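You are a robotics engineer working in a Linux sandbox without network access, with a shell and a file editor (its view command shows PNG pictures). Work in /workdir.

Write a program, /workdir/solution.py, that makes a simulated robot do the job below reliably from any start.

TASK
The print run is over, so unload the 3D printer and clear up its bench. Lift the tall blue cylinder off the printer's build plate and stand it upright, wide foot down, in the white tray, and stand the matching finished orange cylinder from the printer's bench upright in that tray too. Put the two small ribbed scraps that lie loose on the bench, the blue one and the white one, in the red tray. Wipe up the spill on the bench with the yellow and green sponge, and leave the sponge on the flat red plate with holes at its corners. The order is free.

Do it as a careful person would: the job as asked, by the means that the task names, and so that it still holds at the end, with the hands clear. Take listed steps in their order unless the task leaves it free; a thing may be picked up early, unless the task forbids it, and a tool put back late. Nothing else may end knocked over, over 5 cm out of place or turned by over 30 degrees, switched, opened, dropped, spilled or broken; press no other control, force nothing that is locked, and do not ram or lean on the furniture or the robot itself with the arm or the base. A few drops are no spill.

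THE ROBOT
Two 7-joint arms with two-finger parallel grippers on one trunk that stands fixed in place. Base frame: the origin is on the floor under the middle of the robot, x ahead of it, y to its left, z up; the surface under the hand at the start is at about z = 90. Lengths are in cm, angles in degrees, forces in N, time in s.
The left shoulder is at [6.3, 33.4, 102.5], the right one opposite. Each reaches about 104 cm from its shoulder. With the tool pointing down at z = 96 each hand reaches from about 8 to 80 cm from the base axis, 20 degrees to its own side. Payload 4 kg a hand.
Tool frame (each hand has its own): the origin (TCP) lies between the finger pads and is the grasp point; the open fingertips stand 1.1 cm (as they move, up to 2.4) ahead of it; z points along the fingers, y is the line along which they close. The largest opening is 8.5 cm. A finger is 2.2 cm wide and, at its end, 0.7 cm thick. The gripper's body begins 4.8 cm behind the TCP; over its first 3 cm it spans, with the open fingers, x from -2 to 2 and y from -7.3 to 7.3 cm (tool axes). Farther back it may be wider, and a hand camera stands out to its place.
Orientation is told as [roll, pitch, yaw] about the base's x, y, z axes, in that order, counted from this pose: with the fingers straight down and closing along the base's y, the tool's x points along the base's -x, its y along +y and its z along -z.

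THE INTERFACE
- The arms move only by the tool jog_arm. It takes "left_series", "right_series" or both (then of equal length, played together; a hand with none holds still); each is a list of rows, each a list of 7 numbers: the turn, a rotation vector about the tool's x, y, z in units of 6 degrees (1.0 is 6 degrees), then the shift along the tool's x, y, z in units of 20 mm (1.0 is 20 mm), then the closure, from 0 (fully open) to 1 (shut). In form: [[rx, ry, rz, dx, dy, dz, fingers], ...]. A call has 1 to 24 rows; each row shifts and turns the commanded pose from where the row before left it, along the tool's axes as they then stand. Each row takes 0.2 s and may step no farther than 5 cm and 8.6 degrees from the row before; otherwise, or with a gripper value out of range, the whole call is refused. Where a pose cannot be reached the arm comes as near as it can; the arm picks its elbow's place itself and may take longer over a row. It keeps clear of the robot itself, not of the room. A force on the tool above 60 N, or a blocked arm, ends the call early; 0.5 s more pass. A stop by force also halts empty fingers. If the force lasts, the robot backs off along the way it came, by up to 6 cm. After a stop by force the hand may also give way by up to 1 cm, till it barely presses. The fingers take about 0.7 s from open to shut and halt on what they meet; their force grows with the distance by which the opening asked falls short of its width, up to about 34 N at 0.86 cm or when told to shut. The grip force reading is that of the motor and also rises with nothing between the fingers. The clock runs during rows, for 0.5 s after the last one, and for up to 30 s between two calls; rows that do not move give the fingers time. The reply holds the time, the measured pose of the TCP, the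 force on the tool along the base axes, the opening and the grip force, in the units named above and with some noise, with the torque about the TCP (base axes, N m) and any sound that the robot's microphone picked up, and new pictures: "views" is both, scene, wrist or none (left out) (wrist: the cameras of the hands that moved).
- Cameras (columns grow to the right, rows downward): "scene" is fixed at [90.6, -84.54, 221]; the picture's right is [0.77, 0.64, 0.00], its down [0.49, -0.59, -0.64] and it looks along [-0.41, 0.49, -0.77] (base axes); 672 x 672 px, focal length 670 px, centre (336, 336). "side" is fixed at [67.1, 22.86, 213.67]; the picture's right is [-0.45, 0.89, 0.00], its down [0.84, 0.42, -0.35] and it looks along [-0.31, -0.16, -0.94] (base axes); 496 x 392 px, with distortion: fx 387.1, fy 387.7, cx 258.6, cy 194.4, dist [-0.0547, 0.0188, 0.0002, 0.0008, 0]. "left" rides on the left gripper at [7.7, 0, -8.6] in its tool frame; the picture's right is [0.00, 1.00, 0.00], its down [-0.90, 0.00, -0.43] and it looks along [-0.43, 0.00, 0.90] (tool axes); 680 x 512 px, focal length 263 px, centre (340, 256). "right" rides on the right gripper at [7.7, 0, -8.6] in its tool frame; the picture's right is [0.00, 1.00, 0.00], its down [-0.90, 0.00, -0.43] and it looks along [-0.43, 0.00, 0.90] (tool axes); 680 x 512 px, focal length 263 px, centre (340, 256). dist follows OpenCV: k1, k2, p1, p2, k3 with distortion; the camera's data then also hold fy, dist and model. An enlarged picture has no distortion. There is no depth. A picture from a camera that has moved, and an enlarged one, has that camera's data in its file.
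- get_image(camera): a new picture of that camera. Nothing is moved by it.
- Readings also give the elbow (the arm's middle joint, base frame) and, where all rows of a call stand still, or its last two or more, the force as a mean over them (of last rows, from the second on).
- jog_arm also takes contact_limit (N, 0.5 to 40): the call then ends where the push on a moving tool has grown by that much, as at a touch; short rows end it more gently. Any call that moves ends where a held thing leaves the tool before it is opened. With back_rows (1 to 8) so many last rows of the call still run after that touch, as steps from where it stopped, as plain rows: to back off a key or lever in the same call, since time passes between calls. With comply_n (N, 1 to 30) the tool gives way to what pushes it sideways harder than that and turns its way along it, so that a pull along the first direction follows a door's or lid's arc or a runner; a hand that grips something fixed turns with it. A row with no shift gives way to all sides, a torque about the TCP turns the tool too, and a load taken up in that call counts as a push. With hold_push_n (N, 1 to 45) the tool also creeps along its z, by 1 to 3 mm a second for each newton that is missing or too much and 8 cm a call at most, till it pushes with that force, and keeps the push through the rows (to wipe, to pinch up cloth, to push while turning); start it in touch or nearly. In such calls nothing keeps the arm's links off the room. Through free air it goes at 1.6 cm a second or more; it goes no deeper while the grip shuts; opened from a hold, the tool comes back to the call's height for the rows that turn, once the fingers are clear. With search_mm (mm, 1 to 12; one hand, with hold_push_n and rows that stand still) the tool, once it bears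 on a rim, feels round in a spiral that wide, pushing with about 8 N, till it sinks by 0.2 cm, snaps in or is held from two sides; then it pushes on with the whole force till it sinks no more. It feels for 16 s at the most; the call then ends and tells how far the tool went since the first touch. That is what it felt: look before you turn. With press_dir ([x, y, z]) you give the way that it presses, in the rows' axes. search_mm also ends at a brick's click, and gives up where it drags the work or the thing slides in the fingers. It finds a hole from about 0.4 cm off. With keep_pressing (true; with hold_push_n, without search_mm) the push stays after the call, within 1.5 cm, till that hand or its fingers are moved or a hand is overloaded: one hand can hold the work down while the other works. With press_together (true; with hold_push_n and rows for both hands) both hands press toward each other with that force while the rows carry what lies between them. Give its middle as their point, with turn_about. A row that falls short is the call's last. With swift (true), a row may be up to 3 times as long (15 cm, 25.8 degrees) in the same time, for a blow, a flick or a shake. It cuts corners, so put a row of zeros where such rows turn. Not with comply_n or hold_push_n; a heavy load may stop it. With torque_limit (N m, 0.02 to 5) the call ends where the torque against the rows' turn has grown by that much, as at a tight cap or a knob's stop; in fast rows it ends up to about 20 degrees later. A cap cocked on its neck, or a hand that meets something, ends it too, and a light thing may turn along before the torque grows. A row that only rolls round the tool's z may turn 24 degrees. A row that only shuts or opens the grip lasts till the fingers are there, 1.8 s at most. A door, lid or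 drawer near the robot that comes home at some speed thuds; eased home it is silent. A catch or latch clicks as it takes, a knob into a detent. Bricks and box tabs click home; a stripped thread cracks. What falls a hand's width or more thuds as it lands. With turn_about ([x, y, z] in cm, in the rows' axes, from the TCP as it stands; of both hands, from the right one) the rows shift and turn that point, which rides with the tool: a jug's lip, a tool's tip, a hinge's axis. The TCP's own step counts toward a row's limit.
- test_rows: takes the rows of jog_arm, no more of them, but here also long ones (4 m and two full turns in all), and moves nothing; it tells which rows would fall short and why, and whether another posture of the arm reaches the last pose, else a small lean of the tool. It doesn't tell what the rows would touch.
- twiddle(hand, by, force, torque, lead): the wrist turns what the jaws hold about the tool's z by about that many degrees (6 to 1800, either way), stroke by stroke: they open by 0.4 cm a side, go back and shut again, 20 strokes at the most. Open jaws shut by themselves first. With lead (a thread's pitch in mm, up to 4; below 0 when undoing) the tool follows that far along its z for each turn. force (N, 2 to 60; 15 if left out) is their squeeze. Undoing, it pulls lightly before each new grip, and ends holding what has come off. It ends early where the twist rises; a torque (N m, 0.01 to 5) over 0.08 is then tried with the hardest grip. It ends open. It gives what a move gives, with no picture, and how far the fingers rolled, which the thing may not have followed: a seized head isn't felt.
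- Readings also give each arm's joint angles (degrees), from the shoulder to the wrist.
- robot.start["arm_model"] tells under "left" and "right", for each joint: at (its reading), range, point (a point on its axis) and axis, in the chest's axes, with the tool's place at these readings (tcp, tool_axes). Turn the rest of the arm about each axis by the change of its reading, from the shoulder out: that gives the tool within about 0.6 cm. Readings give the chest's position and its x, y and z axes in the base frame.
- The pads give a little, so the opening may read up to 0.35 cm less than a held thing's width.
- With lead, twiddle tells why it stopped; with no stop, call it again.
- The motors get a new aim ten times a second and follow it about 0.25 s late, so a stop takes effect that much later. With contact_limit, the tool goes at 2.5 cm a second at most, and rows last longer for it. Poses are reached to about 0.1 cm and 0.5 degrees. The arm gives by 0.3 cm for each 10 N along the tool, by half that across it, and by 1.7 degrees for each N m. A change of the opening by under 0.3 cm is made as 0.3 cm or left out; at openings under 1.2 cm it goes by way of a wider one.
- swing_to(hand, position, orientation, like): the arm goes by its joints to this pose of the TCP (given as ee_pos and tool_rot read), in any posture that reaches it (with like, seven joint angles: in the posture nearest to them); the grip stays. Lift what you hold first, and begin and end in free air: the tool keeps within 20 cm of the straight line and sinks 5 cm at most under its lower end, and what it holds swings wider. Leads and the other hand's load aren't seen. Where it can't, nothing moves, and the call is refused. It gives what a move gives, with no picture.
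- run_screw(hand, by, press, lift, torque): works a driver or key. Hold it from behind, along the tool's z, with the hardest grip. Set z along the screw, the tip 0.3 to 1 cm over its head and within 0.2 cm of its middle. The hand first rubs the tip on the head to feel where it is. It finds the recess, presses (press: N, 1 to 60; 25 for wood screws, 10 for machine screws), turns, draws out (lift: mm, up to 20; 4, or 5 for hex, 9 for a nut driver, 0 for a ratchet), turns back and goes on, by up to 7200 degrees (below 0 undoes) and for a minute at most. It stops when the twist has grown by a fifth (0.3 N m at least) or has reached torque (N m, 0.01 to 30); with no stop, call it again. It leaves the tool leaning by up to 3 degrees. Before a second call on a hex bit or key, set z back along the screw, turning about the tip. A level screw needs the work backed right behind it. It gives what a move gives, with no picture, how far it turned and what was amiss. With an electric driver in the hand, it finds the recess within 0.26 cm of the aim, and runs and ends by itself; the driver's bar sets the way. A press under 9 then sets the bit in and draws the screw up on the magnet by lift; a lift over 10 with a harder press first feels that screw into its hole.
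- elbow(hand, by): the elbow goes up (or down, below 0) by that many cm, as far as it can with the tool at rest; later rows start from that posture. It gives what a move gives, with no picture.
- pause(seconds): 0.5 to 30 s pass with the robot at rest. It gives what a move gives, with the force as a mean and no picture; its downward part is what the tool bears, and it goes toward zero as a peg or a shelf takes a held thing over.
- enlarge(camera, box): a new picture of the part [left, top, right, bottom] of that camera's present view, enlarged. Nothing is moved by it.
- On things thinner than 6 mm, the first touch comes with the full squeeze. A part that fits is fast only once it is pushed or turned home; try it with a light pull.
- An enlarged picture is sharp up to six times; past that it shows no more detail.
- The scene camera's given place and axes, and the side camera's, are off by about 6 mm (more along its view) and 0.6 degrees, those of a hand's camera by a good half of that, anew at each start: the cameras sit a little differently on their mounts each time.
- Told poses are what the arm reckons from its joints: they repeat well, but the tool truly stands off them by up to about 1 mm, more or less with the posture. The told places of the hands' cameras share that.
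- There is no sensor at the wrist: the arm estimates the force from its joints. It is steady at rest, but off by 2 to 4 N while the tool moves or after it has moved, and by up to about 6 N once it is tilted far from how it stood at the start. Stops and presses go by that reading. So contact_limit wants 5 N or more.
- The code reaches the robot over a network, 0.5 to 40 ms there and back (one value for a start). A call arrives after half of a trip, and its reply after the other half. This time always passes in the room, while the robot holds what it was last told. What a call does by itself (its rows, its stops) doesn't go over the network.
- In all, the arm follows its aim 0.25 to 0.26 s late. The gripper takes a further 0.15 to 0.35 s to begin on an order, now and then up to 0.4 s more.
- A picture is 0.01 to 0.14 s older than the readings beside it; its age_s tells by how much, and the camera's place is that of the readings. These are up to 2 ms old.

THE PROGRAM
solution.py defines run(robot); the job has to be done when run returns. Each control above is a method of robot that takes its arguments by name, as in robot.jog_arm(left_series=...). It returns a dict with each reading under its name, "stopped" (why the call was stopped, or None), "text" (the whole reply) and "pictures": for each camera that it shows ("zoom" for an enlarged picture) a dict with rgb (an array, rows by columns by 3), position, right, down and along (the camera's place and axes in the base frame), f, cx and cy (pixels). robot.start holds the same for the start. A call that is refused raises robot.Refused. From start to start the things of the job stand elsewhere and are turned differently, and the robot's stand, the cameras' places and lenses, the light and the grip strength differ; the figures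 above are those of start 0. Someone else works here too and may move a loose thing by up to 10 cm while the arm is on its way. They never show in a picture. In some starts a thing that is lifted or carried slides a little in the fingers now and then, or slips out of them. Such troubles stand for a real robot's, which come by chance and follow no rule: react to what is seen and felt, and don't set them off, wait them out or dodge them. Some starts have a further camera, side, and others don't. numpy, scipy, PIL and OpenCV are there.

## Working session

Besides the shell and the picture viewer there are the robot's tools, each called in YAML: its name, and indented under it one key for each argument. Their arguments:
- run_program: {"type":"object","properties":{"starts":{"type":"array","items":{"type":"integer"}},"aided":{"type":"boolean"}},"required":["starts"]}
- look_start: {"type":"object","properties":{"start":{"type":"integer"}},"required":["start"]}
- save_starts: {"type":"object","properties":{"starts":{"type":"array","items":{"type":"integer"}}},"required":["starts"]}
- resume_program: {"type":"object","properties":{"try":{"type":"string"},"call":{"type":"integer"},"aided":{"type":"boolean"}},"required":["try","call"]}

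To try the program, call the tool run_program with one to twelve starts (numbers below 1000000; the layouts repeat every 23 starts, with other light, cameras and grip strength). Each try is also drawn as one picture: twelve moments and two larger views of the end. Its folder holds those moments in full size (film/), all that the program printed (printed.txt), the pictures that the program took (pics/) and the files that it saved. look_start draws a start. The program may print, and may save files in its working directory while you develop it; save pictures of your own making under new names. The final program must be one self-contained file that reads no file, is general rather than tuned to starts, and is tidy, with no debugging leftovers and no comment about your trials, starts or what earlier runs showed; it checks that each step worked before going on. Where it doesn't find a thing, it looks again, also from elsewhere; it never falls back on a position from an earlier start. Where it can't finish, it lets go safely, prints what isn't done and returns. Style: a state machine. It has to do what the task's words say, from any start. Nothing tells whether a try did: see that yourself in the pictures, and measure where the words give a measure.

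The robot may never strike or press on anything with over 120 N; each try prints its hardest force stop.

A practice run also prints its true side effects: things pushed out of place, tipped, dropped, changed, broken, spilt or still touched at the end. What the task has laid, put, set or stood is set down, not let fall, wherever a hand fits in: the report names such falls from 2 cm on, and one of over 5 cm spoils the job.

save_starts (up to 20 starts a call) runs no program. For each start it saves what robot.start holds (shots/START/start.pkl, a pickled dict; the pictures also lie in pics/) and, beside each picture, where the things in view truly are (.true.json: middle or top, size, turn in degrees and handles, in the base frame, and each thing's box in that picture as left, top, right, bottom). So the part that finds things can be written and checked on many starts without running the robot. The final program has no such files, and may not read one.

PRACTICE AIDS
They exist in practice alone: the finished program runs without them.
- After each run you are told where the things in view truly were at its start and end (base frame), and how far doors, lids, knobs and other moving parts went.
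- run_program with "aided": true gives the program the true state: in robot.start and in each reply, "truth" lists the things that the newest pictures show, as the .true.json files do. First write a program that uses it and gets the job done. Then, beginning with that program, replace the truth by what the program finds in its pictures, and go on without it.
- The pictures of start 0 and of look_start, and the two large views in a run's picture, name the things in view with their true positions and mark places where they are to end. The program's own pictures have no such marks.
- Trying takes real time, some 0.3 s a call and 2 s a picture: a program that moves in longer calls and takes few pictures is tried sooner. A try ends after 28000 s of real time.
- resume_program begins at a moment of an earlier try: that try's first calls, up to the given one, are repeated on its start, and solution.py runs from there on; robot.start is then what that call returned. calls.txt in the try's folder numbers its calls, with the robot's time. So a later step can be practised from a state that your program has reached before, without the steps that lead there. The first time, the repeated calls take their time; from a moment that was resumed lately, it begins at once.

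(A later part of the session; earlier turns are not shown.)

```bash
cd /workdir && cat src/4_arm.py src/5_plans.py
```

```text
# ---------------------------------------------------------------------------- the arms

UPPER_ARM, FOREARM, WRIST_TO_TCP = 42.08, 31.43, 30.95
BENCH_TOP = Block(np.array([60.0, 0.0]), 0, (50, 200), 0, BENCH)
MAST = Block(np.zeros(2), 0, (0, 0), 0, 200, 6)


@dataclass(eq=False)
class Plan:
    """A pose for the tool, the straight way in to it, and the opening of the fingers there."""
    pose: Pose
    way_in: np.ndarray
    opening: float
    cost: float

    @property
    def hover(self):
        return self.pose.shifted(-self.way_in)

    def resembles(self, other):
        near = np.linalg.norm(self.pose.origin - other.pose.origin) < 3.5
        return near and angle_between(self.pose.axes, other.pose.axes) < 25


def pinched(thing, tool):
    """The thing in the tool's frame as closing fingers leave it: square to the pads and midway between them."""
    pose = tool.inverse() @ thing.pose
    up = pose.axes[:, 2]
    pose = Pose(np.zeros(3), Rotation.from_rotvec(np.cross(up, unit(up * (1, 0, 1)))).as_matrix()) @ pose
    return Thing(thing.name, pose.shifted(pose.origin * (0, -1, 0)))


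def ways_between(start, end, passable):
    """Passable chains of stances: first the plain ones that rise over things, then ones found by search."""
    top = max(start[2], end[2])
    lifts = sorted(itertools.product((0, 3, 6, 10, 15, 21), (0, 7, -7, 14, -14)), key=lambda p: p[0] + abs(p[1]) / 3)
    plain = [[]] + [[np.array([stance[0] - back, stance[1], top + rise, *stance[3:]]) for stance in (start, end)]
                    for rise, back in lifts]
    chains = ([start, *vias, end] for vias in plain)
    yield from itertools.islice((chain for chain in chains if passable(*chain)), 2)
    dice = np.random.default_rng(0)
    while (chain := search_way(start, end, passable, dice)) is not None:
        short = [chain[0]]
        while len(chain) > 1:
            skip = next(i for i in range(len(chain) - 1, 0, -1) if i == 1 or passable(chain[0], chain[i]))
            chain = chain[skip:]
            short.append(chain[0])
        yield short


def search_way(start, end, passable, dice):
    """Grow a tree of passable steps from either end till the two can be joined."""
    weights = np.array([1, 1, 1, 0.25, 0.35, 0.35])
    trees = [[[start]], [[end]]]

    def nearest(tree, stance):
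        return min(tree, key=lambda branch: np.linalg.norm((branch[-1] - stance) * weights))
    for turn in range(400):
        target = start + dice.uniform(-0.1, 1.1, 6) * (end - start)
        target += dice.normal((0, 0, 6, 0, 0, 0), (10, 10, 6, 35, 18, 18))
        branch = nearest(trees[turn % 2], target)
        step = (target - branch[-1]) * min(1, dice.uniform(4, 20) / np.linalg.norm((target - branch[-1]) * weights))
        if passable(branch[-1], branch[-1] + step):
            branch = branch + [branch[-1] + step]
            trees[turn % 2].append(branch)
            other = nearest(trees[1 - turn % 2], branch[-1])
            if passable(branch[-1], other[-1]):
                return (branch + other[::-1])[::-1 if turn % 2 else 1]
    return None


class Arm:
    """One arm: its readings, its moves and its camera."""

    def __init__(self, robot, hand):
        self.robot, self.hand, self.side = robot, hand, SIDE[hand]
        self.shoulder = np.add(robot.start["chest position"], robot.start["arm_model"][hand]["point"][1])
        self.closure = 0.0
        self.held = None
        self.way_out, self.failures = [], []
        self.pressing = False
        self.mount = None
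        self.read(robot.start)

    def read(self, reply):
        turn = Rotation.from_euler("xyz", reply[self.hand + "_tool_rot"], degrees=True)
        self.tool = Pose(np.array(reply[self.hand + "_ee_pos"], float), turn.as_matrix() @ FINGERS_DOWN)
        self.width = reply[self.hand + "_width"]
        self.joints = reply[self.hand + "_joint angles"]
        self.elbow = np.array(reply[self.hand + "_elbow"], float)

    def settle(self):
        self.read(self.robot.pause(seconds=0.5))

    def look(self):
        picture = self.robot.get_image(camera=self.hand)["pictures"][self.hand]
        return View(picture, self.tool, self.width, self.mount)

    def load(self):
        """The held thing where it is now."""
        return Thing(self.held.name, self.tool @ self.held.pose)

    def take_load(self, thing):
        self.held = Thing(thing.name, self.tool.inverse() @ thing.pose)

    def cloud(self, opening=None):
        hand = hand_cloud(round(self.width if opening is None else opening, 1))
        return hand if self.held is None else np.vstack([hand, self.held.skin()])

    def blocks(self):
        """The arm as an obstacle for the other one."""
        joints = [self.shoulder - 15 * UP, self.elbow, self.wrist(self.tool), self.tool.outward((0, 0, -5))]
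        beads = np.vstack([np.linspace(a, b, 5) for a, b in zip(joints, joints[1:])])
        return [Block(bead, 0, (0, 0), bead[2] - 9, bead[2] + 9, 9) for bead in beads]

    # -- postures

    @staticmethod
    def wrist(pose):
        return pose.outward((0, 0, -WRIST_TO_TCP))

    def highest_elbow(self, pose):
        reach = self.wrist(pose) - self.shoulder
        span = np.linalg.norm(reach)
        along = min((UPPER_ARM ** 2 - FOREARM ** 2 + span ** 2) / (2 * span), UPPER_ARM)
        upward = unit(UP * span ** 2 - reach[2] * reach)
        return self.shoulder + along * reach / span + np.sqrt(UPPER_ARM ** 2 - along ** 2) * upward

    def slack(self, pose):
        """By how many degrees the joints keep off their limits in this pose, with the elbow up."""
        wrist = self.wrist(pose)
        reach = wrist - self.shoulder
        span = np.linalg.norm(reach)
        off_trunk = max(wrist[0] - 7, self.side * wrist[1] - 45)
        stretch = 6 * min(span - 27, UPPER_ARM + FOREARM - 1.5 - span, off_trunk)
        if stretch < -6:
            return stretch
        normal = heading(bearing(reach) + 90)
        forearm = unit(wrist - self.highest_elbow(pose))
        hinge = unit(np.cross(forearm, pose.axes[:, 2]))
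        bend, roll, twist = np.degrees(np.arccos(np.clip(
            [forearm @ pose.axes[:, 2], hinge @ normal, -hinge @ pose.axes[:, 1]], -1, 1)))
        return min(stretch, 2 * (115 - bend), bend - 15, 168 - roll, 168 - twist)

    def stance(self, pose):
        """A pose as [x, y, z, twist, lean x, lean y]. The twist counts from where the last joint runs out."""
        pointing = pose.axes[:, 2]
        lean = np.degrees(np.arccos(np.clip(-pointing[2], -1, 1))) * unit(pointing[:2])
        yaw = bearing(-(tip_over(lean).T @ pose.axes)[:, 0])
        return np.array([*pose.origin, (yaw - bearing(self.wrist(pose) - self.shoulder)) % 360, *lean])

    def present_stance(self):
        stance = self.stance(self.tool)
        stance[3] += 360 * round((180 - self.side * self.joints[6] - stance[3]) / 360)
        return stance

    def pose_of(self, stance):
        wrist = self.wrist(Pose(stance[:3], attitude(0, stance[4:])))
        return Pose(stance[:3], attitude(stance[3] + bearing(wrist - self.shoulder), stance[4:]))

    # -- planning

    def ranked(self, plans, blocks, least, plenty):
        """The plans that the arm can follow with `least` room or more, the best first."""
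        heap = [(plan.cost, number, 0, plan) for number, plan in enumerate(plans)]
        heapq.heapify(heap)
        twist = self.stance(self.tool)[3]
        while heap:
            cost, number, checks, plan = heapq.heappop(heap)
            if checks == 0:
                slack = min(self.slack(plan.pose), self.slack(plan.hover))
                if slack > 0:
                    cost += max(0, 25 - slack) / 25 + self.effort(self.stance(plan.hover)[3] - twist)
                    cost += 3 * sum(plan.resembles(failure) for failure in self.failures)
                    heapq.heappush(heap, (cost, number, 1, plan))
            elif checks == 1:
                room = self.room(plan, blocks, least, plenty)
                if room >= least:
                    heapq.heappush(heap, (cost + 4 * (plenty - room) / plenty, number, 2, plan))
            else:
                yield replace(plan, cost=cost)

    def effort(self, twist):
        """The cost of twisting the hand so far; a level hand would turn its load upside down by it."""
        if self.held is None:
            return abs(twist) / 300
        return abs(twist) / 120 + 20 * (abs(twist) > 100 and self.tool.axes[2, 2] > -0.5)

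    def imagined(self, plan, thing):
        """This arm as it would be after taking the thing by that plan."""
        arm = copy.copy(self)
        arm.tool, arm.held, arm.width = plan.hover, pinched(thing, plan.pose), 3.0
        return arm

    def room(self, plan, blocks, least, plenty):
        cloud = self.cloud(plan.opening)
        points = plan.pose.outward(cloud)
        if points[cloud[:, 2] < -6, 2].min() < BENCH + 0.8:
            return -1
        room = clearance(points, blocks, plenty)
        if room < least:
            return room
        shares = np.linspace(0, 1, 2 + int(np.linalg.norm(plan.way_in) / 1.5))[1:]
        return min(room, clearance(points - shares[:, None, None] * plan.way_in, blocks, plenty).min())

    def sweep(self, start, end):
        """The poses, a row apart, from one stance to another."""
        count = int(max(np.linalg.norm(end[:3] - start[:3]) / 3.3, np.abs(end - start)[3:].max() / 7)) + 1
        while True:
            poses = [self.pose_of(stance) for stance in np.linspace(start, end, count + 1)]
            turn = max(angle_between(a.axes, b.axes) for a, b in zip(poses, poses[1:]))
            if turn < 7.5 or count > 150:
                return poses
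            count = int(count * turn / 7) + 1

    def route(self, goal, blocks, onward=(), least_x=-np.inf, margin=2.5):
        """Poses that lead to the goal clear of everything, with the onward poses then in reach; or None."""
        start, end, cloud = self.present_stance(), self.stance(goal), self.cloud()
        least_x = min(least_x, start[0], end[0])
        blocks = blocks + [BENCH_TOP]
        ends = [(pose.origin, clearance(pose.outward(cloud), blocks, margin)) for pose in (self.tool, goal)]
        if ends[1][1] < -0.5:
            return None
        least_slack = min(0, self.slack(self.tool) - 2)

        def passable(*stances):
            if any(stance[0] < least_x for stance in stances):
                return False
            for poses in (self.sweep(a, b) for a, b in zip(stances, stances[1:])):
                if any(self.slack(pose) < least_slack for pose in poses):
                    return False
                points = np.array([pose.outward(cloud) for pose in poses])
                origins = np.array([pose.origin for pose in poses])
                wanted = np.min([room + 0.15 * np.linalg.norm(origins - origin, axis=1) for origin, room in ends], 0)
                wanted = np.minimum(wanted, margin) - 0.15
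                points = np.concatenate([points, (points[1:] + points[:-1]) / 2])
                if np.any(clearance(points, blocks, margin) < np.r_[wanted, np.minimum(wanted[1:], wanted[:-1]) - 0.1]):
                    return False
            return True

        for stances in itertools.islice(ways_between(start, end, passable), 4):
            poses = [pose for a, b in zip(stances, stances[1:]) for pose in self.sweep(a, b)[1:]]
            if self.reaches(poses, onward):
                return poses
        return None

    def reaches(self, poses, onward):
        picked = [*poses[::-1][::len(poses) // 22 + 1][::-1], *onward]
        try:
            reply = self.robot.test_rows(**{self.hand + "_series": self.rows(picked)})
        except self.robot.Refused:
            return True
        return "fall short" not in reply["text"]

    # -- moving

    def rows(self, poses):
        return [[*map(float, turn_between(a.axes, b.axes) / 6), *map(float, a.inward(b.origin) / 2), self.closure]
                for a, b in zip([self.tool, *poses], poses)]

    def jog(self, rows, **options):
        """Play the rows; gives the reason if they were stopped."""
        try:
            reply = self.robot.jog_arm(**{self.hand + "_series": rows}, **options)
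        except self.robot.Refused as refusal:
            raise Setback(f"the move was refused: {refusal}") from refusal
        self.read(reply)
        return reply["stopped"]

    def follow(self, poses, **options):
        for first in range(0, len(poses), 24):
            part = poses[first:first + 24]
            leeway = 2.5 if self.pressing or "hold_push_n" in options else 1.0
            self.pressing = "hold_push_n" in options
            stopped = self.jog(self.rows(part), **options)
            if stopped:
                return stopped
            if np.linalg.norm(self.tool.origin - part[-1].origin) > leeway \
                    or angle_between(self.tool.axes, part[-1].axes) > 3:
                return "the arm fell short"
        return None

    def line(self, goal, step):
        shift, turn = goal.origin - self.tool.origin, turn_between(self.tool.axes, goal.axes)
        count = int(max(np.linalg.norm(shift) / step, np.linalg.norm(turn) / 5)) + 1
        return [Pose(self.tool.origin + share * shift,
                     self.tool.axes @ Rotation.from_rotvec(share * turn, degrees=True).as_matrix())
                for share in np.arange(1, count + 1) / count]

    def move(self, poses, **options):
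        stopped = self.follow(poses, **options)
        if stopped:
            raise Setback(stopped)

    def travel(self, poses):
        """Move through free air with the elbow kept up; a level hand lets it sag soonest."""
        count = 8 if min(self.wrist(pose)[2] for pose in poses) < 118 else 24
        for first in range(0, len(poses), count):
            self.raise_elbow()
            self.move(poses[first:first + count])
        self.raise_elbow()

    @property
    def sag(self):
        return float(self.highest_elbow(self.tool)[2] - self.elbow[2])

    def raise_elbow(self):
        if self.sag > 4:
            with suppress(self.robot.Refused):
                self.read(self.robot.elbow(hand=self.hand, by=min(self.sag, 20)))
        if self.drooping:
            raise Setback("the elbow hangs too low to go on")

    @property
    def drooping(self):
        return self.sag > 15 and self.elbow[2] < BENCH + 20

    @property
    def twisted(self):
        """Whether the shoulder's first and third joints have wound up against each other."""
        return not -65 < self.joints[0] + self.joints[2] < 112

    @property
    def regular(self):
        """Whether the upper arm leans toward the hand, and the wrist is bent the usual way."""
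        return self.joints[1] > 0 and abs(self.joints[2]) < 60 and self.joints[5] > 20

    def threshold(self, pose):
        """A pose with the fingers down from which the hand gets to this level one by hardly more than tipping up."""
        outward = heading(bearing(self.wrist(pose) - self.shoulder))
        x, y, _ = self.shoulder + 38 * outward
        return self.pose_of(np.array([x, y, 122, np.clip(self.stance(pose)[3], 25, 335), 0, 0]))

    def untwist(self, ahead=0):
        """With the fingers down, swing to the plain posture, the first joint so many degrees ahead inward."""
        reach = self.wrist(self.tool) - self.shoulder
        tilt = 90 - np.degrees(np.arcsin((self.highest_elbow(self.tool) - self.shoulder)[2] / UPPER_ARM))
        like = [ahead - self.side * bearing(reach), float(tilt), ahead, self.joints[3], 0,
                180 - float(tilt) - self.joints[3], self.side * (180 - float(self.present_stance()[3]))]
        turn = Rotation.from_matrix(self.tool.axes @ FINGERS_DOWN).as_euler("xyz", degrees=True)
        with suppress(self.robot.Refused):
            self.read(self.robot.swing_to(hand=self.hand, position=self.tool.origin.tolist(),
                                          orientation=turn.tolist(), like=like))

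    def slide(self, goal, step=1.5, **options):
        self.move(self.line(goal, step), **options)

    def feel(self, goal, step, force):
        """Move gently toward the goal till something is touched; gives the way that is left."""
        stopped = self.follow(self.line(goal, step), contact_limit=force)
        if stopped and "as much as was asked" not in stopped:
            raise Setback(stopped)
        return float(np.linalg.norm(goal.origin - self.tool.origin))

    def fingers(self, opening, by_way_of=()):
        closures = np.clip(1 - np.array([*by_way_of, opening, opening]) / FULLY_OPEN, 0, 1).tolist()
        if abs(closures[-1] - self.closure) > 0.01:
            self.closure = closures[-1]
            self.jog([[0.0] * 6 + [closure] for closure in closures])

    def back_out(self):
        """Leave a tight place by the way that was noted on going in."""
        while self.way_out:
            self.slide(self.way_out[0])
            self.way_out.pop(0)


# ---------------------------------------------------------------------------- ways to look, grasp, wipe and set down

CAMERA_IN_TOOL = np.array([7.7, 0.0, -8.6])
SPONGE_SQUEEZED, SPONGE_LET_GO, CYLINDER_LET_GO = 4.9, 7.6, 6.0


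def landmarks(thing):
    """A few points of a thing that a view of it should show."""
    if thing.name == SPILL:
        return thing.outline
    if thing.name in CYLINDERS:
        return thing.pose.outward([3 * UP, CYLINDER_HEIGHT * UP])
    length, width, height = SIZE[thing.name]
    return thing.pose.outward(lattice((-0.5, 0, 0.5), (-0.5, 0, 0.5), [1]) * (length, width, height))


def viewpoints(arm, points, distance, blocks, pitches=(0, 18, -15, 35)):
    """Poses from which the camera shows the points above the fingers, with little in between."""
    target = points.mean(0)
    sight = unit((0.03 if arm.held else -0.14, 0, 1))
    for yaw, pitch, roll in itertools.product(range(0, 360, 20), pitches, (0, 20, -20)):
        axes = attitude(yaw, pitch * heading(yaw) + roll * heading(yaw + 90))
        camera = target - distance * axes @ sight
        pose = Pose(camera - axes @ CAMERA_IN_TOOL, axes)
        hidden = hidden_share(camera, points, blocks)
        way = np.linalg.norm(pose.origin - arm.tool.origin)
        yield Plan(pose, np.zeros(3), arm.width, 8 * hidden + (abs(pitch - pitches[0]) + abs(roll)) / 25 + way / 100)


def distinct_plans(plans, count):
    """The first few plans that differ from each other in the tool's attitude."""
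    kept = []
    for plan in itertools.islice(plans, 40):
        if all(angle_between(plan.pose.axes, other.pose.axes) > 12 for other in kept):
            kept.append(plan)
        if len(kept) == count:
            break
    return kept


def scrap_grasps(scrap):
    """Pinch the scrap low with the fingertips, leaning away from whatever stands near."""
    for yaw, pitch in itertools.product(range(0, 360, 10), (0, 10, -10, 20, -20, 30, -30)):
        closing, axes = heading(yaw + 90), attitude(yaw, pitch * heading(yaw))
        across = (scrap.outline - scrap.pose.origin) @ closing
        width = max(float(np.ptp(across)), 2.0)
        pad = lattice(np.linspace(-1, 1, 9), [0], fingertip(2.0) - np.linspace(0, 1, 5)) @ axes.T
        bite = pad[pad[:, 2] < pad[:, 2].min() + 0.7].mean(0)
        origin = scrap.pose.origin + closing * (across.min() + across.max()) / 2 - bite
        origin[2] = scrap.pose.origin[2] + 0.23 - pad[:, 2].min()
        askew = abs((yaw - scrap.yaw + 90) % 180 - 90)
        cost = abs(pitch) / 15 + min(askew, 110 - askew) / 70
        for spare, offset in itertools.product((1.0, 0.7, 0.45), (0, 0.4, -0.4)):
            for way_in in (7 * axes[:, 2], -7 * UP) if pitch else (-7 * UP,):
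                yield Plan(Pose(origin + offset * heading(yaw), axes), way_in, width + 2 * spare,
                           cost + 2.5 * (1 - spare) + 1.5 * abs(offset))


def scrap_presses(scrap, way):
    """Set the shut fingertips on top of the scrap, to draw it that way."""
    tips = lattice((-1, 0, 1), (-0.6, 0, 0.6), [fingertip(0)])
    for yaw, pitch, roll in itertools.product(range(0, 360, 15), range(-24, 25, 12), range(-48, 49, 12)):
        axes = attitude(yaw, pitch * heading(yaw) + roll * heading(yaw + 90))
        turned = tips @ axes.T
        lowest = turned[turned[:, 2] < turned[:, 2].min() + 0.05].mean(0)
        for offset, way_in in itertools.product((0, 0.35, 0.7, 1.0), (5 * axes[:, 2], -5 * UP)):
            top = scrap.pose.outward(SIZE[scrap.name][2] * UP) + offset * unit(way)
            yield Plan(Pose(top - lowest, axes), way_in, 0.0, abs(pitch) / 30 + abs(roll) / 16 + 8 * offset ** 2)


def sponge_grasps(sponge):
    """Take the sponge by its long sides, from straight above if the arm can."""
    for half_turn, pitch, roll in itertools.product((0, 180), (0, 12, -12, 24, -24), (0, 8, -8, 15, -15)):
        axes = attitude(sponge.yaw + half_turn, pitch * heading(sponge.yaw) + roll * heading(sponge.yaw + 90))
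        for offset, opening in itertools.product((0, 1, -1, 2, -2), (FULLY_OPEN, 7.6, 7.0)):
            pose = Pose(sponge.pose.outward((offset, 0, 2.0 + abs(roll) / 50)) - axes[:, 2], axes)
            cost = 0.6 * abs(offset) + 0.5 * (FULLY_OPEN - opening) + abs(pitch) / 10 + abs(roll) / 5
            yield Plan(pose, 9 * axes[:, 2], opening, cost)


def standing_cylinder_grasps(cylinder):
    """Take the stem from above."""
    for yaw, pitch, opening in itertools.product(range(0, 360, 15), (0, 12, -12), (7.5, 6.0, 5.0)):
        axes = attitude(yaw, pitch * heading(yaw))
        pose = Pose(cylinder.pose.outward((CYLINDER_HEIGHT - 3.0) * UP), axes)
        yield Plan(pose, -9.5 * UP, opening, abs(pitch) / 10 + 0.5 * (7.5 - opening))


def printer_grasps(cylinder, printer):
    """Reach in level under the gantry, camera below, and take the stem from the side."""
    for yaw, slant, inside in itertools.product(range(-24, 25, 2), (0, 0.5, 1), (-5.5, 0, 4, 8, 10)):
        depth = max(cylinder.pose.origin[0] - (printer.pose.origin[0] + PRINTER_FRONT + inside), 7)
        axes = attitude(yaw, 86 * heading(yaw))
        pose = Pose(cylinder.pose.origin + 10.5 * UP - 0.3 * heading(yaw), axes)
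        way_in = heading(slant * yaw)
        yield Plan(pose, way_in * depth / way_in[0], 7.0, abs(yaw) / 20 + 0.3 * (1 - slant) + (inside + 5.5) / 6)


def fallen_cylinder_grasps(cylinder):
    """Take the stem with the fingers leaning toward the foot, so that less of a turn stands it up."""
    stem = bearing(cylinder.pose.axes[:, 2])
    for half_turn, pitch, height, opening in itertools.product((0, 180), (45, 30, 15, 0), (10.5, 9.0), (6.5, 5.2)):
        axes = attitude(stem + half_turn, -pitch * heading(stem))
        origin = cylinder.pose.outward(height * UP) - 0.8 * axes[:, 2]
        lowest = (hand_cloud(3.0) @ axes.T)[:, 2].min()
        origin[2] = max(origin[2], BENCH + TRAY_FLOOR + 0.1 - lowest)
        cost = (45 - pitch) / 30 + 0.3 * (10.5 - height) + 0.4 * (6.5 - opening)
        yield Plan(Pose(origin, axes), -8 * UP, opening, cost)


def loose_set_downs(held, places, opening):
    """Any attitude will do, as long as the thing is let go just over one of the places, each (point, cost)."""
    cloud = np.vstack([held.skin(), hand_cloud(2.0)])
    for yaw, pitch in itertools.product(range(0, 360, 20), (0, 15, -15, 30, -30)):
        axes = attitude(yaw, pitch * heading(yaw))
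        lowest = axes @ held.middle * (1, 1, 0) + ((cloud @ axes.T)[:, 2].min() - 0.2) * UP
        tilt = np.degrees(np.arccos(min(1, (axes @ held.pose.axes)[2, 2])))
        for point, cost in places:
            yield Plan(Pose(point - lowest, axes), -4.1 * UP, opening, cost + tilt / 40 + abs(pitch) / 60)


def upright_set_downs(held, places, rise, opening):
    """Tool poses that stand the held thing at one of the places, each given as (origin, yaw, cost)."""
    back = held.pose.inverse()
    for origin, yaw, cost in places:
        yield Plan(Pose(origin, spin(yaw)) @ back, -rise * UP, opening, cost)


def tray_places(tray, other):
    """Places for a cylinder, toward an end of the white tray and well away from the other cylinder."""
    for x, y in itertools.product((5.5, -5.5, 4.0, -4.0, 6.3, -6.3, 2, -2), (0, 1.5, -1.5)):
        origin = tray.pose.outward((x, y, TRAY_FLOOR))
        if all(np.linalg.norm((origin - thing.pose.origin)[:2]) > 7.5 for thing in other):
            for yaw in range(0, 360, 10):
                yield origin, yaw, 0.3 * abs(abs(x) - 5.5) + 0.2 * abs(y)


def wiping_lanes(arm, stain, blocks):
    """Straight strokes across the sponge's width that sweep over all of the stain: [(from, to), ...]."""
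    length, width, _ = SIZE[SPONGE]
    back, cloud = arm.held.pose.inverse(), arm.cloud()
    cloud = cloud[cloud[:, 2] > -9.5]
    middle, now = stain.mean(0), arm.present_stance()[3]
    best = (np.inf, [])
    for yaw in range(0, 360, 15):
        frame = Pose(middle, spin(yaw))
        local = frame.inward(stain)
        steps = np.arange(local[:, 1].min() - 2, local[:, 1].max() + 2.1, 0.5)
        first, last = local[:, 0].min(), local[:, 0].max()
        lanes = []
        for offset in np.arange(first + 1, last + 0.5, 1.0) if last - first > 2 else (0, 1.5, -1.5):
            poses = [Pose(frame.outward((offset, step, 0)), frame.axes) @ back for step in steps]
            if min(arm.slack(poses[0]), arm.slack(poses[-1])) < 4:
                continue
            free = clearance(np.array([pose.outward(cloud) for pose in poses]), blocks, 1) > 0.7
            runs, count = ndimage.label(free)
            if count:
                run = np.flatnonzero(runs == np.bincount(runs)[1:].argmax() + 1)
                rubbed = (np.abs(local[:, 1:2] - steps[run]) < width / 2).sum(1) * 0.5
                rubbed *= np.clip(length / 2 - np.abs(local[:, 0] - offset), 0, 1)
                lanes.append((rubbed, (poses[run[0]], poses[run[-1]])))
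        wanting, chosen = np.full(len(stain), 4.0), []
        while lanes and len(chosen) < 4:
            rubbed, ends = max(lanes, key=lambda lane: np.minimum(lane[0], wanting).sum())
            if np.minimum(rubbed, wanting).sum() < 1:
                break
            wanting, chosen = np.maximum(wanting - rubbed, 0), chosen + [ends]
        if chosen:
            cost = 20 * np.mean(wanting ** 2) + 0.2 * len(chosen) + abs(arm.stance(chosen[0][0])[3] - now) / 300
            best = min(best, (cost, chosen), key=lambda pair: pair[0])
    return best[1]
```

```bash
cd /workdir && sed -n 316,330p src/6_job.py; cat dev/s.py | head -40; python3 dev/s.py 045_start327 200 | sed -n 1,400p | grep -n "" | sed -n 150,230p
```

```text
        if not arm.regular or abs(arm.joints[2]) > 25:
            arm.untwist()
        return arm.regular and self.approach(arm, plan) and arm.regular

    def park(self, arm):
        """Take a hand out to its own side, where there is room to untwist the arm."""
        if arm.twisted or arm.side * arm.tool.origin[1] < 50 or arm.tool.origin[2] < 120:
            twist = np.clip(arm.present_stance()[3], 35, 325)
            stances = (np.array([x, arm.side * y, 124, twist, 0, 0]) for x, y in ((23, 58), (32, 54)))
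            if not any(self.go(arm, arm.pose_of(stance)) for stance in stances):
                raise Setback(f"the {arm.hand} hand cannot get out of the way")
        if arm.twisted:
            arm.untwist(ahead=42)

    def straighten(self, arm):
"""short digest of run logs"""
import sys,glob,re
for d in sorted(glob.glob(f'/workdir/runs/{sys.argv[1]}*')):
    L=open(d+'/log.txt').read().split('\n'); st=''
    print('#',d.split('/')[-1],[l for l in L if l.startswith('==')][-1][-20:],'looks',sum(l.startswith(' look') for l in L))
    seen=set()
    for l in L:
        if l.startswith('=='): st=l[3:].split(' cpu')[0]
        if re.search(r'SETBACK|ELBOW|UNTWIST|MOVED|test:|route .*None|clean False|place False|find .* None',l) and not ('SURVEY' in st and 'blue cyl' in l):
            k=re.sub(r'[-\d.]+','',st+l)
            if k not in seen: print('  ',st,'|',l.strip()[:int(sys.argv[2]) if sys.argv[2:] else 110])
            seen.add(k)
```

```bash
cd /workdir && cat src/1_shapes.py
```

```text
"""Unload the 3D printer and clear up its bench.

The job is a state machine (class Job). It finds everything with the hand cameras, looks
again just before each grasp and each set-down, and checks the outcome of every step.
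Lengths are in cm and angles in degrees, in the base frame unless said otherwise.
"""
import copy
import heapq
import itertools
from collections import Counter
from contextlib import suppress
from dataclasses import dataclass, replace
from enum import Enum, auto
from functools import lru_cache

import cv2
import numpy as np
from scipy import ndimage
from scipy.optimize import minimize
from scipy.spatial.transform import Rotation

BENCH = 90.0
UP = np.array([0.0, 0.0, 1.0])
FINGERS_DOWN = np.diag([-1.0, 1.0, -1.0])
SIDE = {"left": 1, "right": -1}
FULLY_OPEN = 8.5

BLUE_CYLINDER, ORANGE_CYLINDER = "blue cylinder", "orange cylinder"
BLUE_SCRAP, WHITE_SCRAP = "blue scrap", "white scrap"
WHITE_TRAY, RED_TRAY, PLATE = "white tray", "red tray", "red plate"
SPONGE, SPILL, PRINTER = "sponge", "spill", "printer"
CYLINDERS = (BLUE_CYLINDER, ORANGE_CYLINDER)
SCRAPS = (BLUE_SCRAP, WHITE_SCRAP)
TRAYS = (WHITE_TRAY, RED_TRAY)

SIZE = {WHITE_TRAY: (24.8, 16.8, 3.0), RED_TRAY: (15.7, 13.7, 3.5), PLATE: (12.0, 8.5, 1.8),
        SPONGE: (9.0, 6.0, 3.2), BLUE_SCRAP: (2.7, 2.0, 0.9), WHITE_SCRAP: (2.9, 2.1, 0.9)}
SPILL_AREA = 46.0
TRAY_RIM, TRAY_WALL, TRAY_FLOOR = 0.75, 1.2, 0.38
CYLINDER_HEIGHT, FOOT_RADIUS, STEM_RADIUS = 13.6, 3.05, 1.5
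CYLINDER_PROFILE = ((0.0, FOOT_RADIUS), (1.2, FOOT_RADIUS), (5.1, STEM_RADIUS),
                    (CYLINDER_HEIGHT, STEM_RADIUS))

# The printer, measured from the middle of its build plate: (x from, x to, y from, y to, bottom, top).
BUILD_PLATE = 99.3
PRINTER_FRONT, BENCH_FRONT = -20.7, -63.3
PRINT_BUTTON = np.array([-21.55, -24.8, 105.2])
PRINTER_PARTS = {
    "sill": (-20.7, 20, -15.0, 21.2, 90, 94.4),
    "rail": (-28.1, 20, -5.6, 5.6, 90, 97.7),
    "bed": (-6.0, 10, -9.0, 9.0, 90, BUILD_PLATE - 0.5),
    "left post": (-20.7, 20, 18.0, 21.2, 90, 132),
    "right post": (-20.7, 20, -18.0, -13.5, 90, 132),
    "left drive": (-14.0, 20, 12.0, 21.2, 90, 132),
    "right drive": (-14.0, 20, -18.0, -8.5, 90, 132),
    "gantry": (-20.7, 20, -18.0, 21.2, 117, 132),
    "control box": (-21.3, 20, -34.0, -14.6, 90, 113),
    "buttons": (-22.5, -20, -33.0, -22.5, 93.5, 107),
    "socket": (-23.3, -20, -32.5, -28.3, 93.5, 96),
    "things to its left": (-18.0, 20, 21.2, 90.0, 90, 114),
    "things to its right": (-18.0, 20, -110.0, -34.0, 90, 110),
}


class Setback(Exception):
    """A step did not work out as planned."""


# A picture that makes no sense can trip up the arithmetic; that is a setback like any other.
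TROUBLES = (Setback, ValueError, LookupError, cv2.error)


# ---------------------------------------------------------------------------- geometry

def unit(vector):
    return np.asarray(vector, float) / max(np.linalg.norm(vector), 1e-9)


def heading(yaw):
    return np.array([np.cos(np.radians(yaw)), np.sin(np.radians(yaw)), 0.0])


def bearing(vector):
    return float(np.degrees(np.arctan2(vector[1], vector[0])))


def spin(yaw):
    return np.column_stack([heading(yaw), heading(yaw + 90), UP])


def tip_over(lean):
    """The rotation that swings a plumb line toward `lean` (x, y) by the length of `lean`."""
    return Rotation.from_rotvec([lean[1], -lean[0], 0.0], degrees=True).as_matrix()


def attitude(yaw, lean=(0.0, 0.0)):
    """Tool axes: fingers down, turned by `yaw`, then swung toward `lean`."""
    return tip_over(lean) @ spin(yaw) @ FINGERS_DOWN


def turn_between(axes, other):
    """The rotation vector, in degrees and in the first axes, that leads to the other ones."""
    return Rotation.from_matrix(axes.T @ other).as_rotvec(degrees=True)


def angle_between(axes, other):
    return float(np.degrees(np.arccos(np.clip((np.sum(axes * other) - 1) / 2, -1, 1))))


def lattice(*axes):
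    return np.array(list(itertools.product(*axes)), float)


def ring(radius, z, count=16):
    return np.array([radius * heading(yaw) + z * UP for yaw in np.arange(count) * 360 / count])


def optimise(score, start, steps):
    """The parameters near `start` with the highest score."""
    simplex = np.vstack([start, start + np.diag(steps)])
    options = {"initial_simplex": simplex, "xatol": 0.02, "fatol": np.inf, "maxfev": 300}
    return minimize(lambda q: -score(q), start, method="Nelder-Mead", options=options).x


@dataclass(eq=False)
class Pose:
    origin: np.ndarray
    axes: np.ndarray

    def outward(self, points):
        return np.asarray(points) @ self.axes.T + self.origin

    def inward(self, points):
        return (np.asarray(points) - self.origin) @ self.axes

    def shifted(self, shift):
        return Pose(self.origin + shift, self.axes)

    def __matmul__(self, other):
        return Pose(self.outward(other.origin), self.axes @ other.axes)

    def inverse(self):
        return Pose(self.inward(np.zeros(3)), self.axes.T)


@dataclass(eq=False)
class Block:
    """An upright obstacle: a rectangle, grown by `radius`, between two heights."""
    centre: np.ndarray
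    yaw: float
    half: tuple
    bottom: float
    top: float
    radius: float = 0.0

    def __post_init__(self):
        self.axes = spin(self.yaw)[:2, :2]
        reach = np.abs(self.axes) @ self.half + self.radius
        self.bounds = (*(self.centre[:2] - reach), self.bottom, *(self.centre[:2] + reach), self.top)

    def distance(self, points):
        local = np.abs((points[..., :2] - self.centre[:2]) @ self.axes) - self.half
        flat = np.linalg.norm(np.maximum(local, 0), axis=-1) + np.minimum(local.max(-1), 0) - self.radius
        height = np.maximum(points[..., 2] - self.top, self.bottom - points[..., 2])
        apart = np.hypot(np.maximum(flat, 0), np.maximum(height, 0))
        return apart + np.minimum(np.maximum(flat, height), 0)


def clearance(points, blocks, enough=4.0):
    """The least distance of a set of points (or of each of several sets) from the blocks."""
    least = np.full(points.shape[:-2], float(enough))
    cloud = points.reshape(-1, 3)
    low, high = cloud.min(0) - enough, cloud.max(0) + enough
    for block in blocks:
        if all(block.bounds[i] < high[i] and block.bounds[i + 3] > low[i] for i in range(3)):
            least = np.minimum(least, block.distance(points).min(-1))
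    return least


def hidden_share(camera, points, blocks):
    """The share of the points that the blocks hide from a camera."""
    lines = points[:, None] + np.linspace(0.1, 1, 36)[:, None] ** 2 * (camera - points)[:, None]
    return float(np.mean(clearance(lines, blocks, 1) < 0.1))


@dataclass(eq=False)
class Thing:
    """Something that was seen. Its pose is that of the middle of its underside."""
    name: str
    pose: Pose
    outline: np.ndarray = None

    @property
    def yaw(self):
        return bearing(self.pose.axes[:, 0])

    @property
    def upright(self):
        return self.pose.axes[2, 2] > np.cos(np.radians(10))

    @property
    def middle(self):
        height = CYLINDER_HEIGHT if self.name in CYLINDERS else SIZE.get(self.name, (0, 0, 0))[2]
        return self.pose.outward(UP * height / 2)

    def parts(self):
        """The corner points of the convex parts that make up the thing."""
        return [self.pose.outward(part) for part in PARTS[self.name]]

    def skin(self):
        """Points all over the thing's surface."""
        if self.name in CYLINDERS:
            heights = np.linspace(0, CYLINDER_HEIGHT, 9)
            radii = np.interp(heights, *zip(*CYLINDER_PROFILE))
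            return self.pose.outward(np.vstack([ring(r, z, 12) for r, z in zip(radii, heights)]))
        steps = np.linspace(-0.5, 0.5, 5)
        return self.pose.outward(lattice(steps, steps, (0, 1)) * SIZE[self.name])

    def depth_in(self, point):
        """How far `point` lies inside the thing's rectangle, seen from above."""
        return float(np.min(np.array(SIZE[self.name][:2]) / 2 - np.abs(self.pose.inward(point)[:2])))

    def blocks(self):
        origin, yaw = self.pose.origin, self.yaw
        if self.name == SPILL:
            return []
        if self.name == PRINTER:
            return [Block(origin + [(x0 + x1) / 2, (y0 + y1) / 2, 0], 0, ((x1 - x0) / 2, (y1 - y0) / 2), z0, z1)
                    for x0, x1, y0, y1, z0, z1 in PRINTER_PARTS.values()]
        if self.name in CYLINDERS and self.upright:
            return [Block(origin, 0, (0, 0), origin[2], origin[2] + height, radius)
                    for height, radius in ((3.5, FOOT_RADIUS), (5.5, 2.3), (CYLINDER_HEIGHT, STEM_RADIUS))]
        if self.name in CYLINDERS:
            beads = [(self.pose.outward(UP * height), radius)
                     for height, radius in ((1.5, 3.4), (4.5, 2.2), (7, 1.8), (9.5, 1.8), (12, 1.9))]
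            return [Block(bead, 0, (0, 0), BENCH, bead[2] + radius, radius) for bead, radius in beads]
        length, width, height = SIZE[self.name]
        top = origin[2] + height
        if self.name not in TRAYS:
            return [Block(origin, yaw, (length / 2, width / 2), origin[2], top)]
        x, y, wall = (length - TRAY_WALL) / 2, (width - TRAY_WALL) / 2, TRAY_WALL / 2
        return [Block(self.pose.outward(at), yaw, half, BENCH, top) for sign in (1, -1)
                for at, half in (((sign * x, 0, 0), (wall, width / 2)), ((0, sign * y, 0), (length / 2, wall)))]


def rounded_box(size, corner=0.1, taper=0.0):
    """The corner points of a box that is narrower by `taper` all round at its bottom."""
    arc = np.array([corner * heading(yaw) for yaw in range(15, 360, 30)])
    return np.vstack([arc + np.sign(arc) * (np.array(size) / 2 - corner - inset) + z * UP
                      for inset, z in ((taper, 0), (0, size[2]))])


PARTS = {name: [rounded_box(size, *{RED_TRAY: (1.6, 1.0), SPONGE: (0.6,)}.get(name, ()))]
         for name, size in SIZE.items()}
PARTS.update({name: [np.vstack([ring(r, z) for z, r in CYLINDER_PROFILE[:3]]),
                     np.vstack([ring(r, z) for z, r in CYLINDER_PROFILE[2:]])] for name in CYLINDERS})


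def flat_thing(name, x, y, yaw=0.0, z=BENCH):
    return Thing(name, Pose(np.array([x, y, z], float), spin(yaw)))


def moved(old, new):
    """How far any part of a thing is from where it was, as far as its shape lets one tell."""
    if old.name in SCRAPS:
        return float(np.linalg.norm(new.middle - old.middle))
    if old.name in CYLINDERS:
        ends = [np.zeros(3), CYLINDER_HEIGHT * UP]
        return float(np.linalg.norm(new.pose.outward(ends) - old.pose.outward(ends), axis=1).max())
    turn = np.radians((new.yaw - old.yaw + 90) % 180 - 90)
    return float(np.linalg.norm((new.middle - old.middle)[:2]) + abs(turn) * SIZE[old.name][1] / 2)


def fingertip(width):
    """How far the fingertips stand ahead of the TCP at this opening."""
    return float(np.sqrt(5.715 ** 2 - (width / 2 - 0.5) ** 2) - 3.28)


def finger_parts(width):
    """The corner points of the convex parts of both fingers and the palm, in the tool frame."""
    tip, gap = fingertip(width), width / 2
    pad = lattice((-1.1, 1.1), (gap, gap + 0.7), (tip, tip - 3.75))
    back = lattice((-0.8, 0.8), (gap + 0.7, gap + 1.4), (tip - 0.6, tip - 3.75))
    joint = lattice((-1.6, 1.6), (gap + 0.3, gap + 2.6), (tip - 4.3,))
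    knuckle = lattice((-2.0, 2.0), (1.0, 6.3 + gap / 4.25), (-7.0, -9.0))
    finger = [np.vstack([pad, back]), np.vstack([back[1::2], joint]), np.vstack([joint, knuckle])]
    palm = np.vstack([lattice((-1.2, 1.2), (-3.2, 3.2), (-4.8,)), lattice((-3.2, 3.2), (-3.8, 3.8), (-7.5,))])
    return finger + [part * (1, -1, 1) for part in finger] + [palm]


@lru_cache(maxsize=None)
def hand_cloud(width):
    """Points all over the hand, its camera and the wrist, and between the fingertips, in the tool frame."""
    tip, gap = fingertip(width), width / 2
    knuckle = 6.3 + gap / 4.25
    depths, inner, outer, half = zip((-9, 0, knuckle, 2), (-7, 0, knuckle, 2), (tip - 4.3, gap, gap + 2.6, 1.7),
                                     (tip - 3.2, gap, gap + 1.6, 1.1), (tip - 0.6, gap, gap + 1.4, 1),
                                     (tip, gap, gap + 0.7, 1))
    finger = np.vstack([lattice(np.array([-1, 0, 1]) * np.interp(z, depths, half),
                                (np.interp(z, depths, inner), np.interp(z, depths, outer)), [z])
                        for z in (tip, *np.linspace(tip - 0.6, -9, 12))])
    body = [ring(3.9, z, 12) for z in np.arange(-7.5, -24, -2.5)] + [ring(5.0, z, 12) for z in (-26, -30, -35)]
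    camera = [(x, y, z) for x, z in ((9.9, -10.6), (8.8, -8.4), (6.6, -9.4), (7.7, -11.7)) for y in (-1.3, 1.3)]
    fittings = [lattice([-5], (-1.5, 1.5), (-8.3, -12)), lattice((3, 5.5, 8), (-4.6, -2, 0, 2, 4.6), (-14.3, -16.5))]
    between = lattice((-1, 1), np.linspace(-gap, gap, 9), [tip])
    return np.vstack([finger, finger * (1, -1, 1), between, *body, camera, *fittings])
```

```bash
cd /workdir && grep -n "orange" runs/045_start327/log.txt | head -40; sed -n '/== REACH.*orange/,/== CHECK/p' runs/045_start327/log.txt | cut -c1-220 | head -90; cat dev/debug.py | head -120
```

```text
18:  find orange cylinder [ 44.08 -47.87  90.  ] yaw 0 | [(0.85), (0.85), (0.0)]
151:== FIND orange cylinder call 157 cpu 20
155:  find orange cylinder [ 44.52 -47.98  90.  ] yaw 0 | [(0.84)]
157:== REACH orange cylinder call 163 cpu 21
160:== GRIP orange cylinder call 166 cpu 21
162:  find orange cylinder [ 44.5  -47.91  90.  ] yaw 0 | [(0.86)]
164:  find orange cylinder [ 44.49 -47.88  90.  ] yaw 0 | [(0.87)]
167:== CARRY orange cylinder call 174 cpu 21
172:== CARRY orange cylinder call 177 cpu 22
177:== SET_DOWN orange cylinder call 180 cpu 22
182:== CHECK orange cylinder call 184 cpu 22
185:  find orange cylinder [28.42 -4.21 90.38] yaw 0 | [(0.86)]
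187:== CHOOSE orange cylinder call 187 cpu 22
188:== INSPECT orange cylinder call 187 cpu 22
191:  find orange cylinder [28.51 -4.24 90.38] yaw 0 | [(0.87)]
203:== FINISH orange cylinder call 201 cpu 24
== REACH orange cylinder call 163 cpu 21
  fingers 7.5 7.51 z 121.48
  grasp right [ 44.52 -47.98 100.6  230.78   0.     0.  ] open 7.5 room 3.0 0.5s
== GRIP orange cylinder call 166 cpu 21
 look 167_right [44, -48, 110, 231, 0, 0] w 7.49 j [7, 15, 40, 81, -10, 87, 62]
  find orange cylinder [ 44.5  -47.91  90.  ] yaw 0 | [(0.86)]
 look 169_right [45, -48, 107, 230, 0, 0] w 7.49 j [8, 16, 39, 87, -10, 81, 62]
  find orange cylinder [ 44.49 -47.88  90.  ] yaw 0 | [(0.87)]
  feel left 0.06 [ 44.52 -47.9  100.65]
  fingers 0 3.07 z 100.62
== CARRY orange cylinder call 174 cpu 21
  place ([30.8, -14.8, 101.0, 233.0, 0.0, 0.0], 2.7, 0.0) 0.2s
 look 177_right [31, -15, 107, 233, 0, 0] w 3.07 j [43, 0, 7, 102, 0, 79, 54]
  in hand (array([-1.37, -0.  ,  5.4 ]), array([-0.,  0., -0.])) [0.76, 0.93]
  find white tray [33.91 -4.83 90.  ] yaw 176 | [(0.76), (0.93)]
== CARRY orange cylinder call 177 cpu 22
  place ([28.0, -3.3, 106.4, 235.9, -0.0, 0.1], 2.67, 0.0) 0.2s
 look 180_right [28, -3, 113, 236, 0, 0] w 3.07 j [56, 8, 3, 83, -1, 89, 58]
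  in hand (array([0., 0., 0.]), array([0., 0., 0.])) [0.95, 0.96]
  find white tray [33.8  -4.79 90.  ] yaw 175 | [(0.95), (0.96)]
== SET_DOWN orange cylinder call 180 cpu 22
  feel left 0.1 [ 27.99  -3.36 107.62]
  stop row 23 (right hand): the force on the tool changed by as much as [ 27.99  -3.36 105.43] w 3.07
  feel left 0.54 [ 27.99  -3.36 105.43]
  fingers 6.0 5.95 z 105.43
== CHECK orange cylinder call 184 cpu 22
import time as _time, pickle as _pk
_LOGF=open('log.txt','w')
def _log(*a):
    _LOGF.write(' '.join(str(x) for x in a)+'\n'); _LOGF.flush()
np.set_printoptions(precision=2,suppress=True,linewidth=200)
_VIEWS=[]
LOG=[]
_pq=Patches.quality
def _quality(self,*a,**k):
    r=_pq(self,*a,**k); LOG.append(round(float(r),2)); return r
Patches.quality=_quality
_sl=scrap_like
def scrap_like(*a,**k):
    r=_sl(*a,**k); LOG.append([(round(m,1),t.middle[:2].round(),round(area(t.outline),1)) for m,t in r]); return r
def _wrap(cls,name,after):
    f=getattr(cls,name)
    def g(self,*a,**k):
        t=_time.process_time(); r=f(self,*a,**k); after(self,r,_time.process_time()-t,*a,**k); return r
    setattr(cls,name,g)
def _desc(t): return 'None' if t is None else f'{t.pose.origin} yaw {t.yaw:.0f}'+('' if t.upright else f' axis {t.pose.axes[:,2]}')+(f' area {area(t.outline):.1f}' if t.outline is not None else '')
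def _state(name):
    f=getattr(Job,name)
    def g(self):
        _log('==',name.upper(),self.name,f'call {_N[0]} cpu {_time.process_time():.0f}')
        try: return f(self)
        except Setback as e: _log('!! SETBACK',e); raise
        finally:
            _pk.dump(dict(views=_VIEWS),open('views.pkl','wb'))
    setattr(Job,name,g)
for _s in State:
    if _s is not State.END: _state(_s.name.lower())
_Q=[0]
_nm=Bench.note_moves
def _note_moves(self,view,but):
    old=dict(self.things); _Q[0]=1
    try: _nm(self,view,but)
    finally: _Q[0]=0
    for n,t in self.things.items():
        if old.get(n) is not t: _log('  MOVED',n,_desc(old[n]),'->',_desc(t))
Bench.note_moves=_note_moves
def _found(self,r,t,name,views):
    if _Q[0]: LOG.clear(); return
    _log('  find',name,_desc(r),'|',str([np.round(x,2) if isinstance(x,float) else x for x in LOG[-3:]]).replace('np.float64','').replace('array','')[:150]); LOG.clear()
_wrap(Bench,'find',_found)
def _looked(self,r,t):
    _log(f' look {_N[0]:03d}_{self.hand}',self.present_stance().round().astype(int).tolist(),'w',self.width,'j',np.round(self.joints).astype(int).tolist())
    _VIEWS.append(dict(n=_N[0],hand=self.hand,width=self.width,mount=None if self.mount is None else (self.mount.origin,self.mount.axes),held=None if self.held is None else (self.held.name,self.held.pose.origin,self.held.pose.axes)))
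_wrap(Arm,'look',_looked)
_wrap(Arm,'route',lambda self,r,t,goal,*a,**k: (r is None or t>1.5) and _log('  route',self.hand,self.stance(goal).round(),r and len(r),f'{t:.1f}s'))
_wrap(Arm,'jog',lambda self,r,t,rows,**k: r and _log('  stop',r[11:75],self.tool.origin,'w',self.width))
_wrap(Arm,'untwist',lambda self,r,t,*a,**k: _log('  UNTWIST',self.hand,np.round(self.joints).astype(int).tolist(),self.tool.origin))
_re=Arm.raise_elbow
def _raise(self):
    e=self.elbow.copy(); j=np.round(self.joints).astype(int).tolist(); _re(self)
    if self.highest_elbow(self.tool)[2]-e[2]>4: _log('  ELBOW',self.hand,e,j,'->',self.elbow,np.round(self.joints).astype(int).tolist())
Arm.raise_elbow=_raise
_wrap(Arm,'feel',lambda self,r,t,*a: _log('  feel left',round(r,2),self.tool.origin))
_wrap(Arm,'fingers',lambda self,r,t,o,**k: _log('  fingers',round(o,2),self.width,'z',self.tool.origin[2]))
_wrap(Job,'reach',lambda self,r,t: r is State.GRIP and _log('  grasp',self.arm.hand,self.arm.stance(self.plan.pose),'open',round(self.plan.opening,2),'room',np.round(self.arm.room(self.plan,self.bench.blocks(self.name),0,3),2),f'{t:.1f}s'))
_wrap(Job,'bring_to',lambda self,r,t,arm,p: _log('  place',r and (arm.stance(self.plan.pose).round(1).tolist(),round(float(arm.room(self.plan,self.bench.blocks(PLATE),0,3)),2),round(float(self.plan.cost),1)),f'{t:.1f}s'))
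_wrap(Job,'look_around',lambda self,r,t,arm: _log('  mount',arm.mount.origin,round(bearing(arm.mount.axes[:,0]),2)))
_wrap(Job,'survey',lambda self,r,t: _log('  clutter',[(b.centre.round().tolist(),np.round(b.half,1).tolist()) for b in self.bench.clutter]))
_CL=[None]
def _clutter(self,r,t,v):
    c=[(b.centre.round().tolist(),np.round(b.half).tolist()) for b in self.clutter]
    if [x[0] for x in c]!=_CL[0]: _log('  clutter now',c)
    _CL[0]=[x[0] for x in c]
_wrap(Bench,'note_ground',_clutter)
_wrap(Job,'reach_level',lambda self,r,t,arm,p: _log('  LEVEL',r,arm.hand,np.round(arm.joints).astype(int).tolist()))
_wrap(Job,'way_up',lambda self,r,t,*a: len(r)>2 and _log('  INWARD',r[0].origin,r[1].origin))
_wrap(Job,'stroke',lambda self,r,t,arm,a,b: _log('  stroke',a.origin,b.origin))
_wrap(Job,'is_clean',lambda self,r,t,v: _log('  clean',r))
_fih=find_in_hand
def find_in_hand(view,thing):
    r=_fih(view,thing); _log('  in hand',r and (view.tool.inward(r.middle)-view.tool.inward(thing.middle),turn_between(view.tool.axes.T@thing.pose.axes,view.tool.axes.T@r.pose.axes).round()),LOG[-2:]); return r
_fl=find_litter
def find_litter(view,tray,a):
    r=_fl(view,tray,a); _log('  litter',[(b.centre.round(1).tolist(),np.round(b.half,1).tolist()) for b in r]); return r
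_N=[0]
class _Robot:
    def __init__(s,r): s._r=r
    def __getattr__(s,n):
        f=getattr(s._r,n)
        if n in('start','Refused'): return f
        def g(**k):
            _N[0]+=1; r=f(**k)
            if n=='test_rows' and 'fall short' in r['text']: _log('  test:',r['text'][:200].replace('\n',' '))
            if n=='jog_arm' and 'short' in r['text']: _log('  jog:',[x[:220] for x in r['text'].split('\n') if 'short' in x])
            return r
        return g
def print(*a):
    import builtins
    _log('PRINT',*a); s=' '.join(map(str,a)); builtins.print(s if s.startswith('Not') else s[:70])
def run(robot):
    Job(_Robot(robot)).run()
```

```bash
cd /workdir && grep -l "" runs/04[0-5]_*/log.txt | wc -l; grep -h "SETBACK" runs/0[34]*_start*/log.txt | sed 's/[-0-9.]\+//g' | cut -c1-110 | sort | uniq -c | sort -rn | head -30
```

```text
25
     27 !! SETBACK the elbow hangs too low to go on
     13 !! SETBACK stopped in row  (right hand): the held thing left the tool; the commanded pose is now the measured 
     10 !! SETBACK the move was refused:  is not a number from  to 
     10 !! SETBACK the fingers closed to  cm
      9 !! SETBACK there is no clear way to grasp it
      6 !! SETBACK the white scrap is nowhere to be seen
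      4 !! SETBACK the arm fell short
      3 !! SETBACK it met something  cm above its place
      1 !! SETBACK there is no clear way to grasp it or to draw it out
      1 !! SETBACK the white tray is nowhere to be seen
      1 !! SETBACK stopped in row  (left hand): the held thing left the tool; the commanded pose is now the measured o
      1 !! SETBACK it is no longer there
      1 !! SETBACK it has been moved
```

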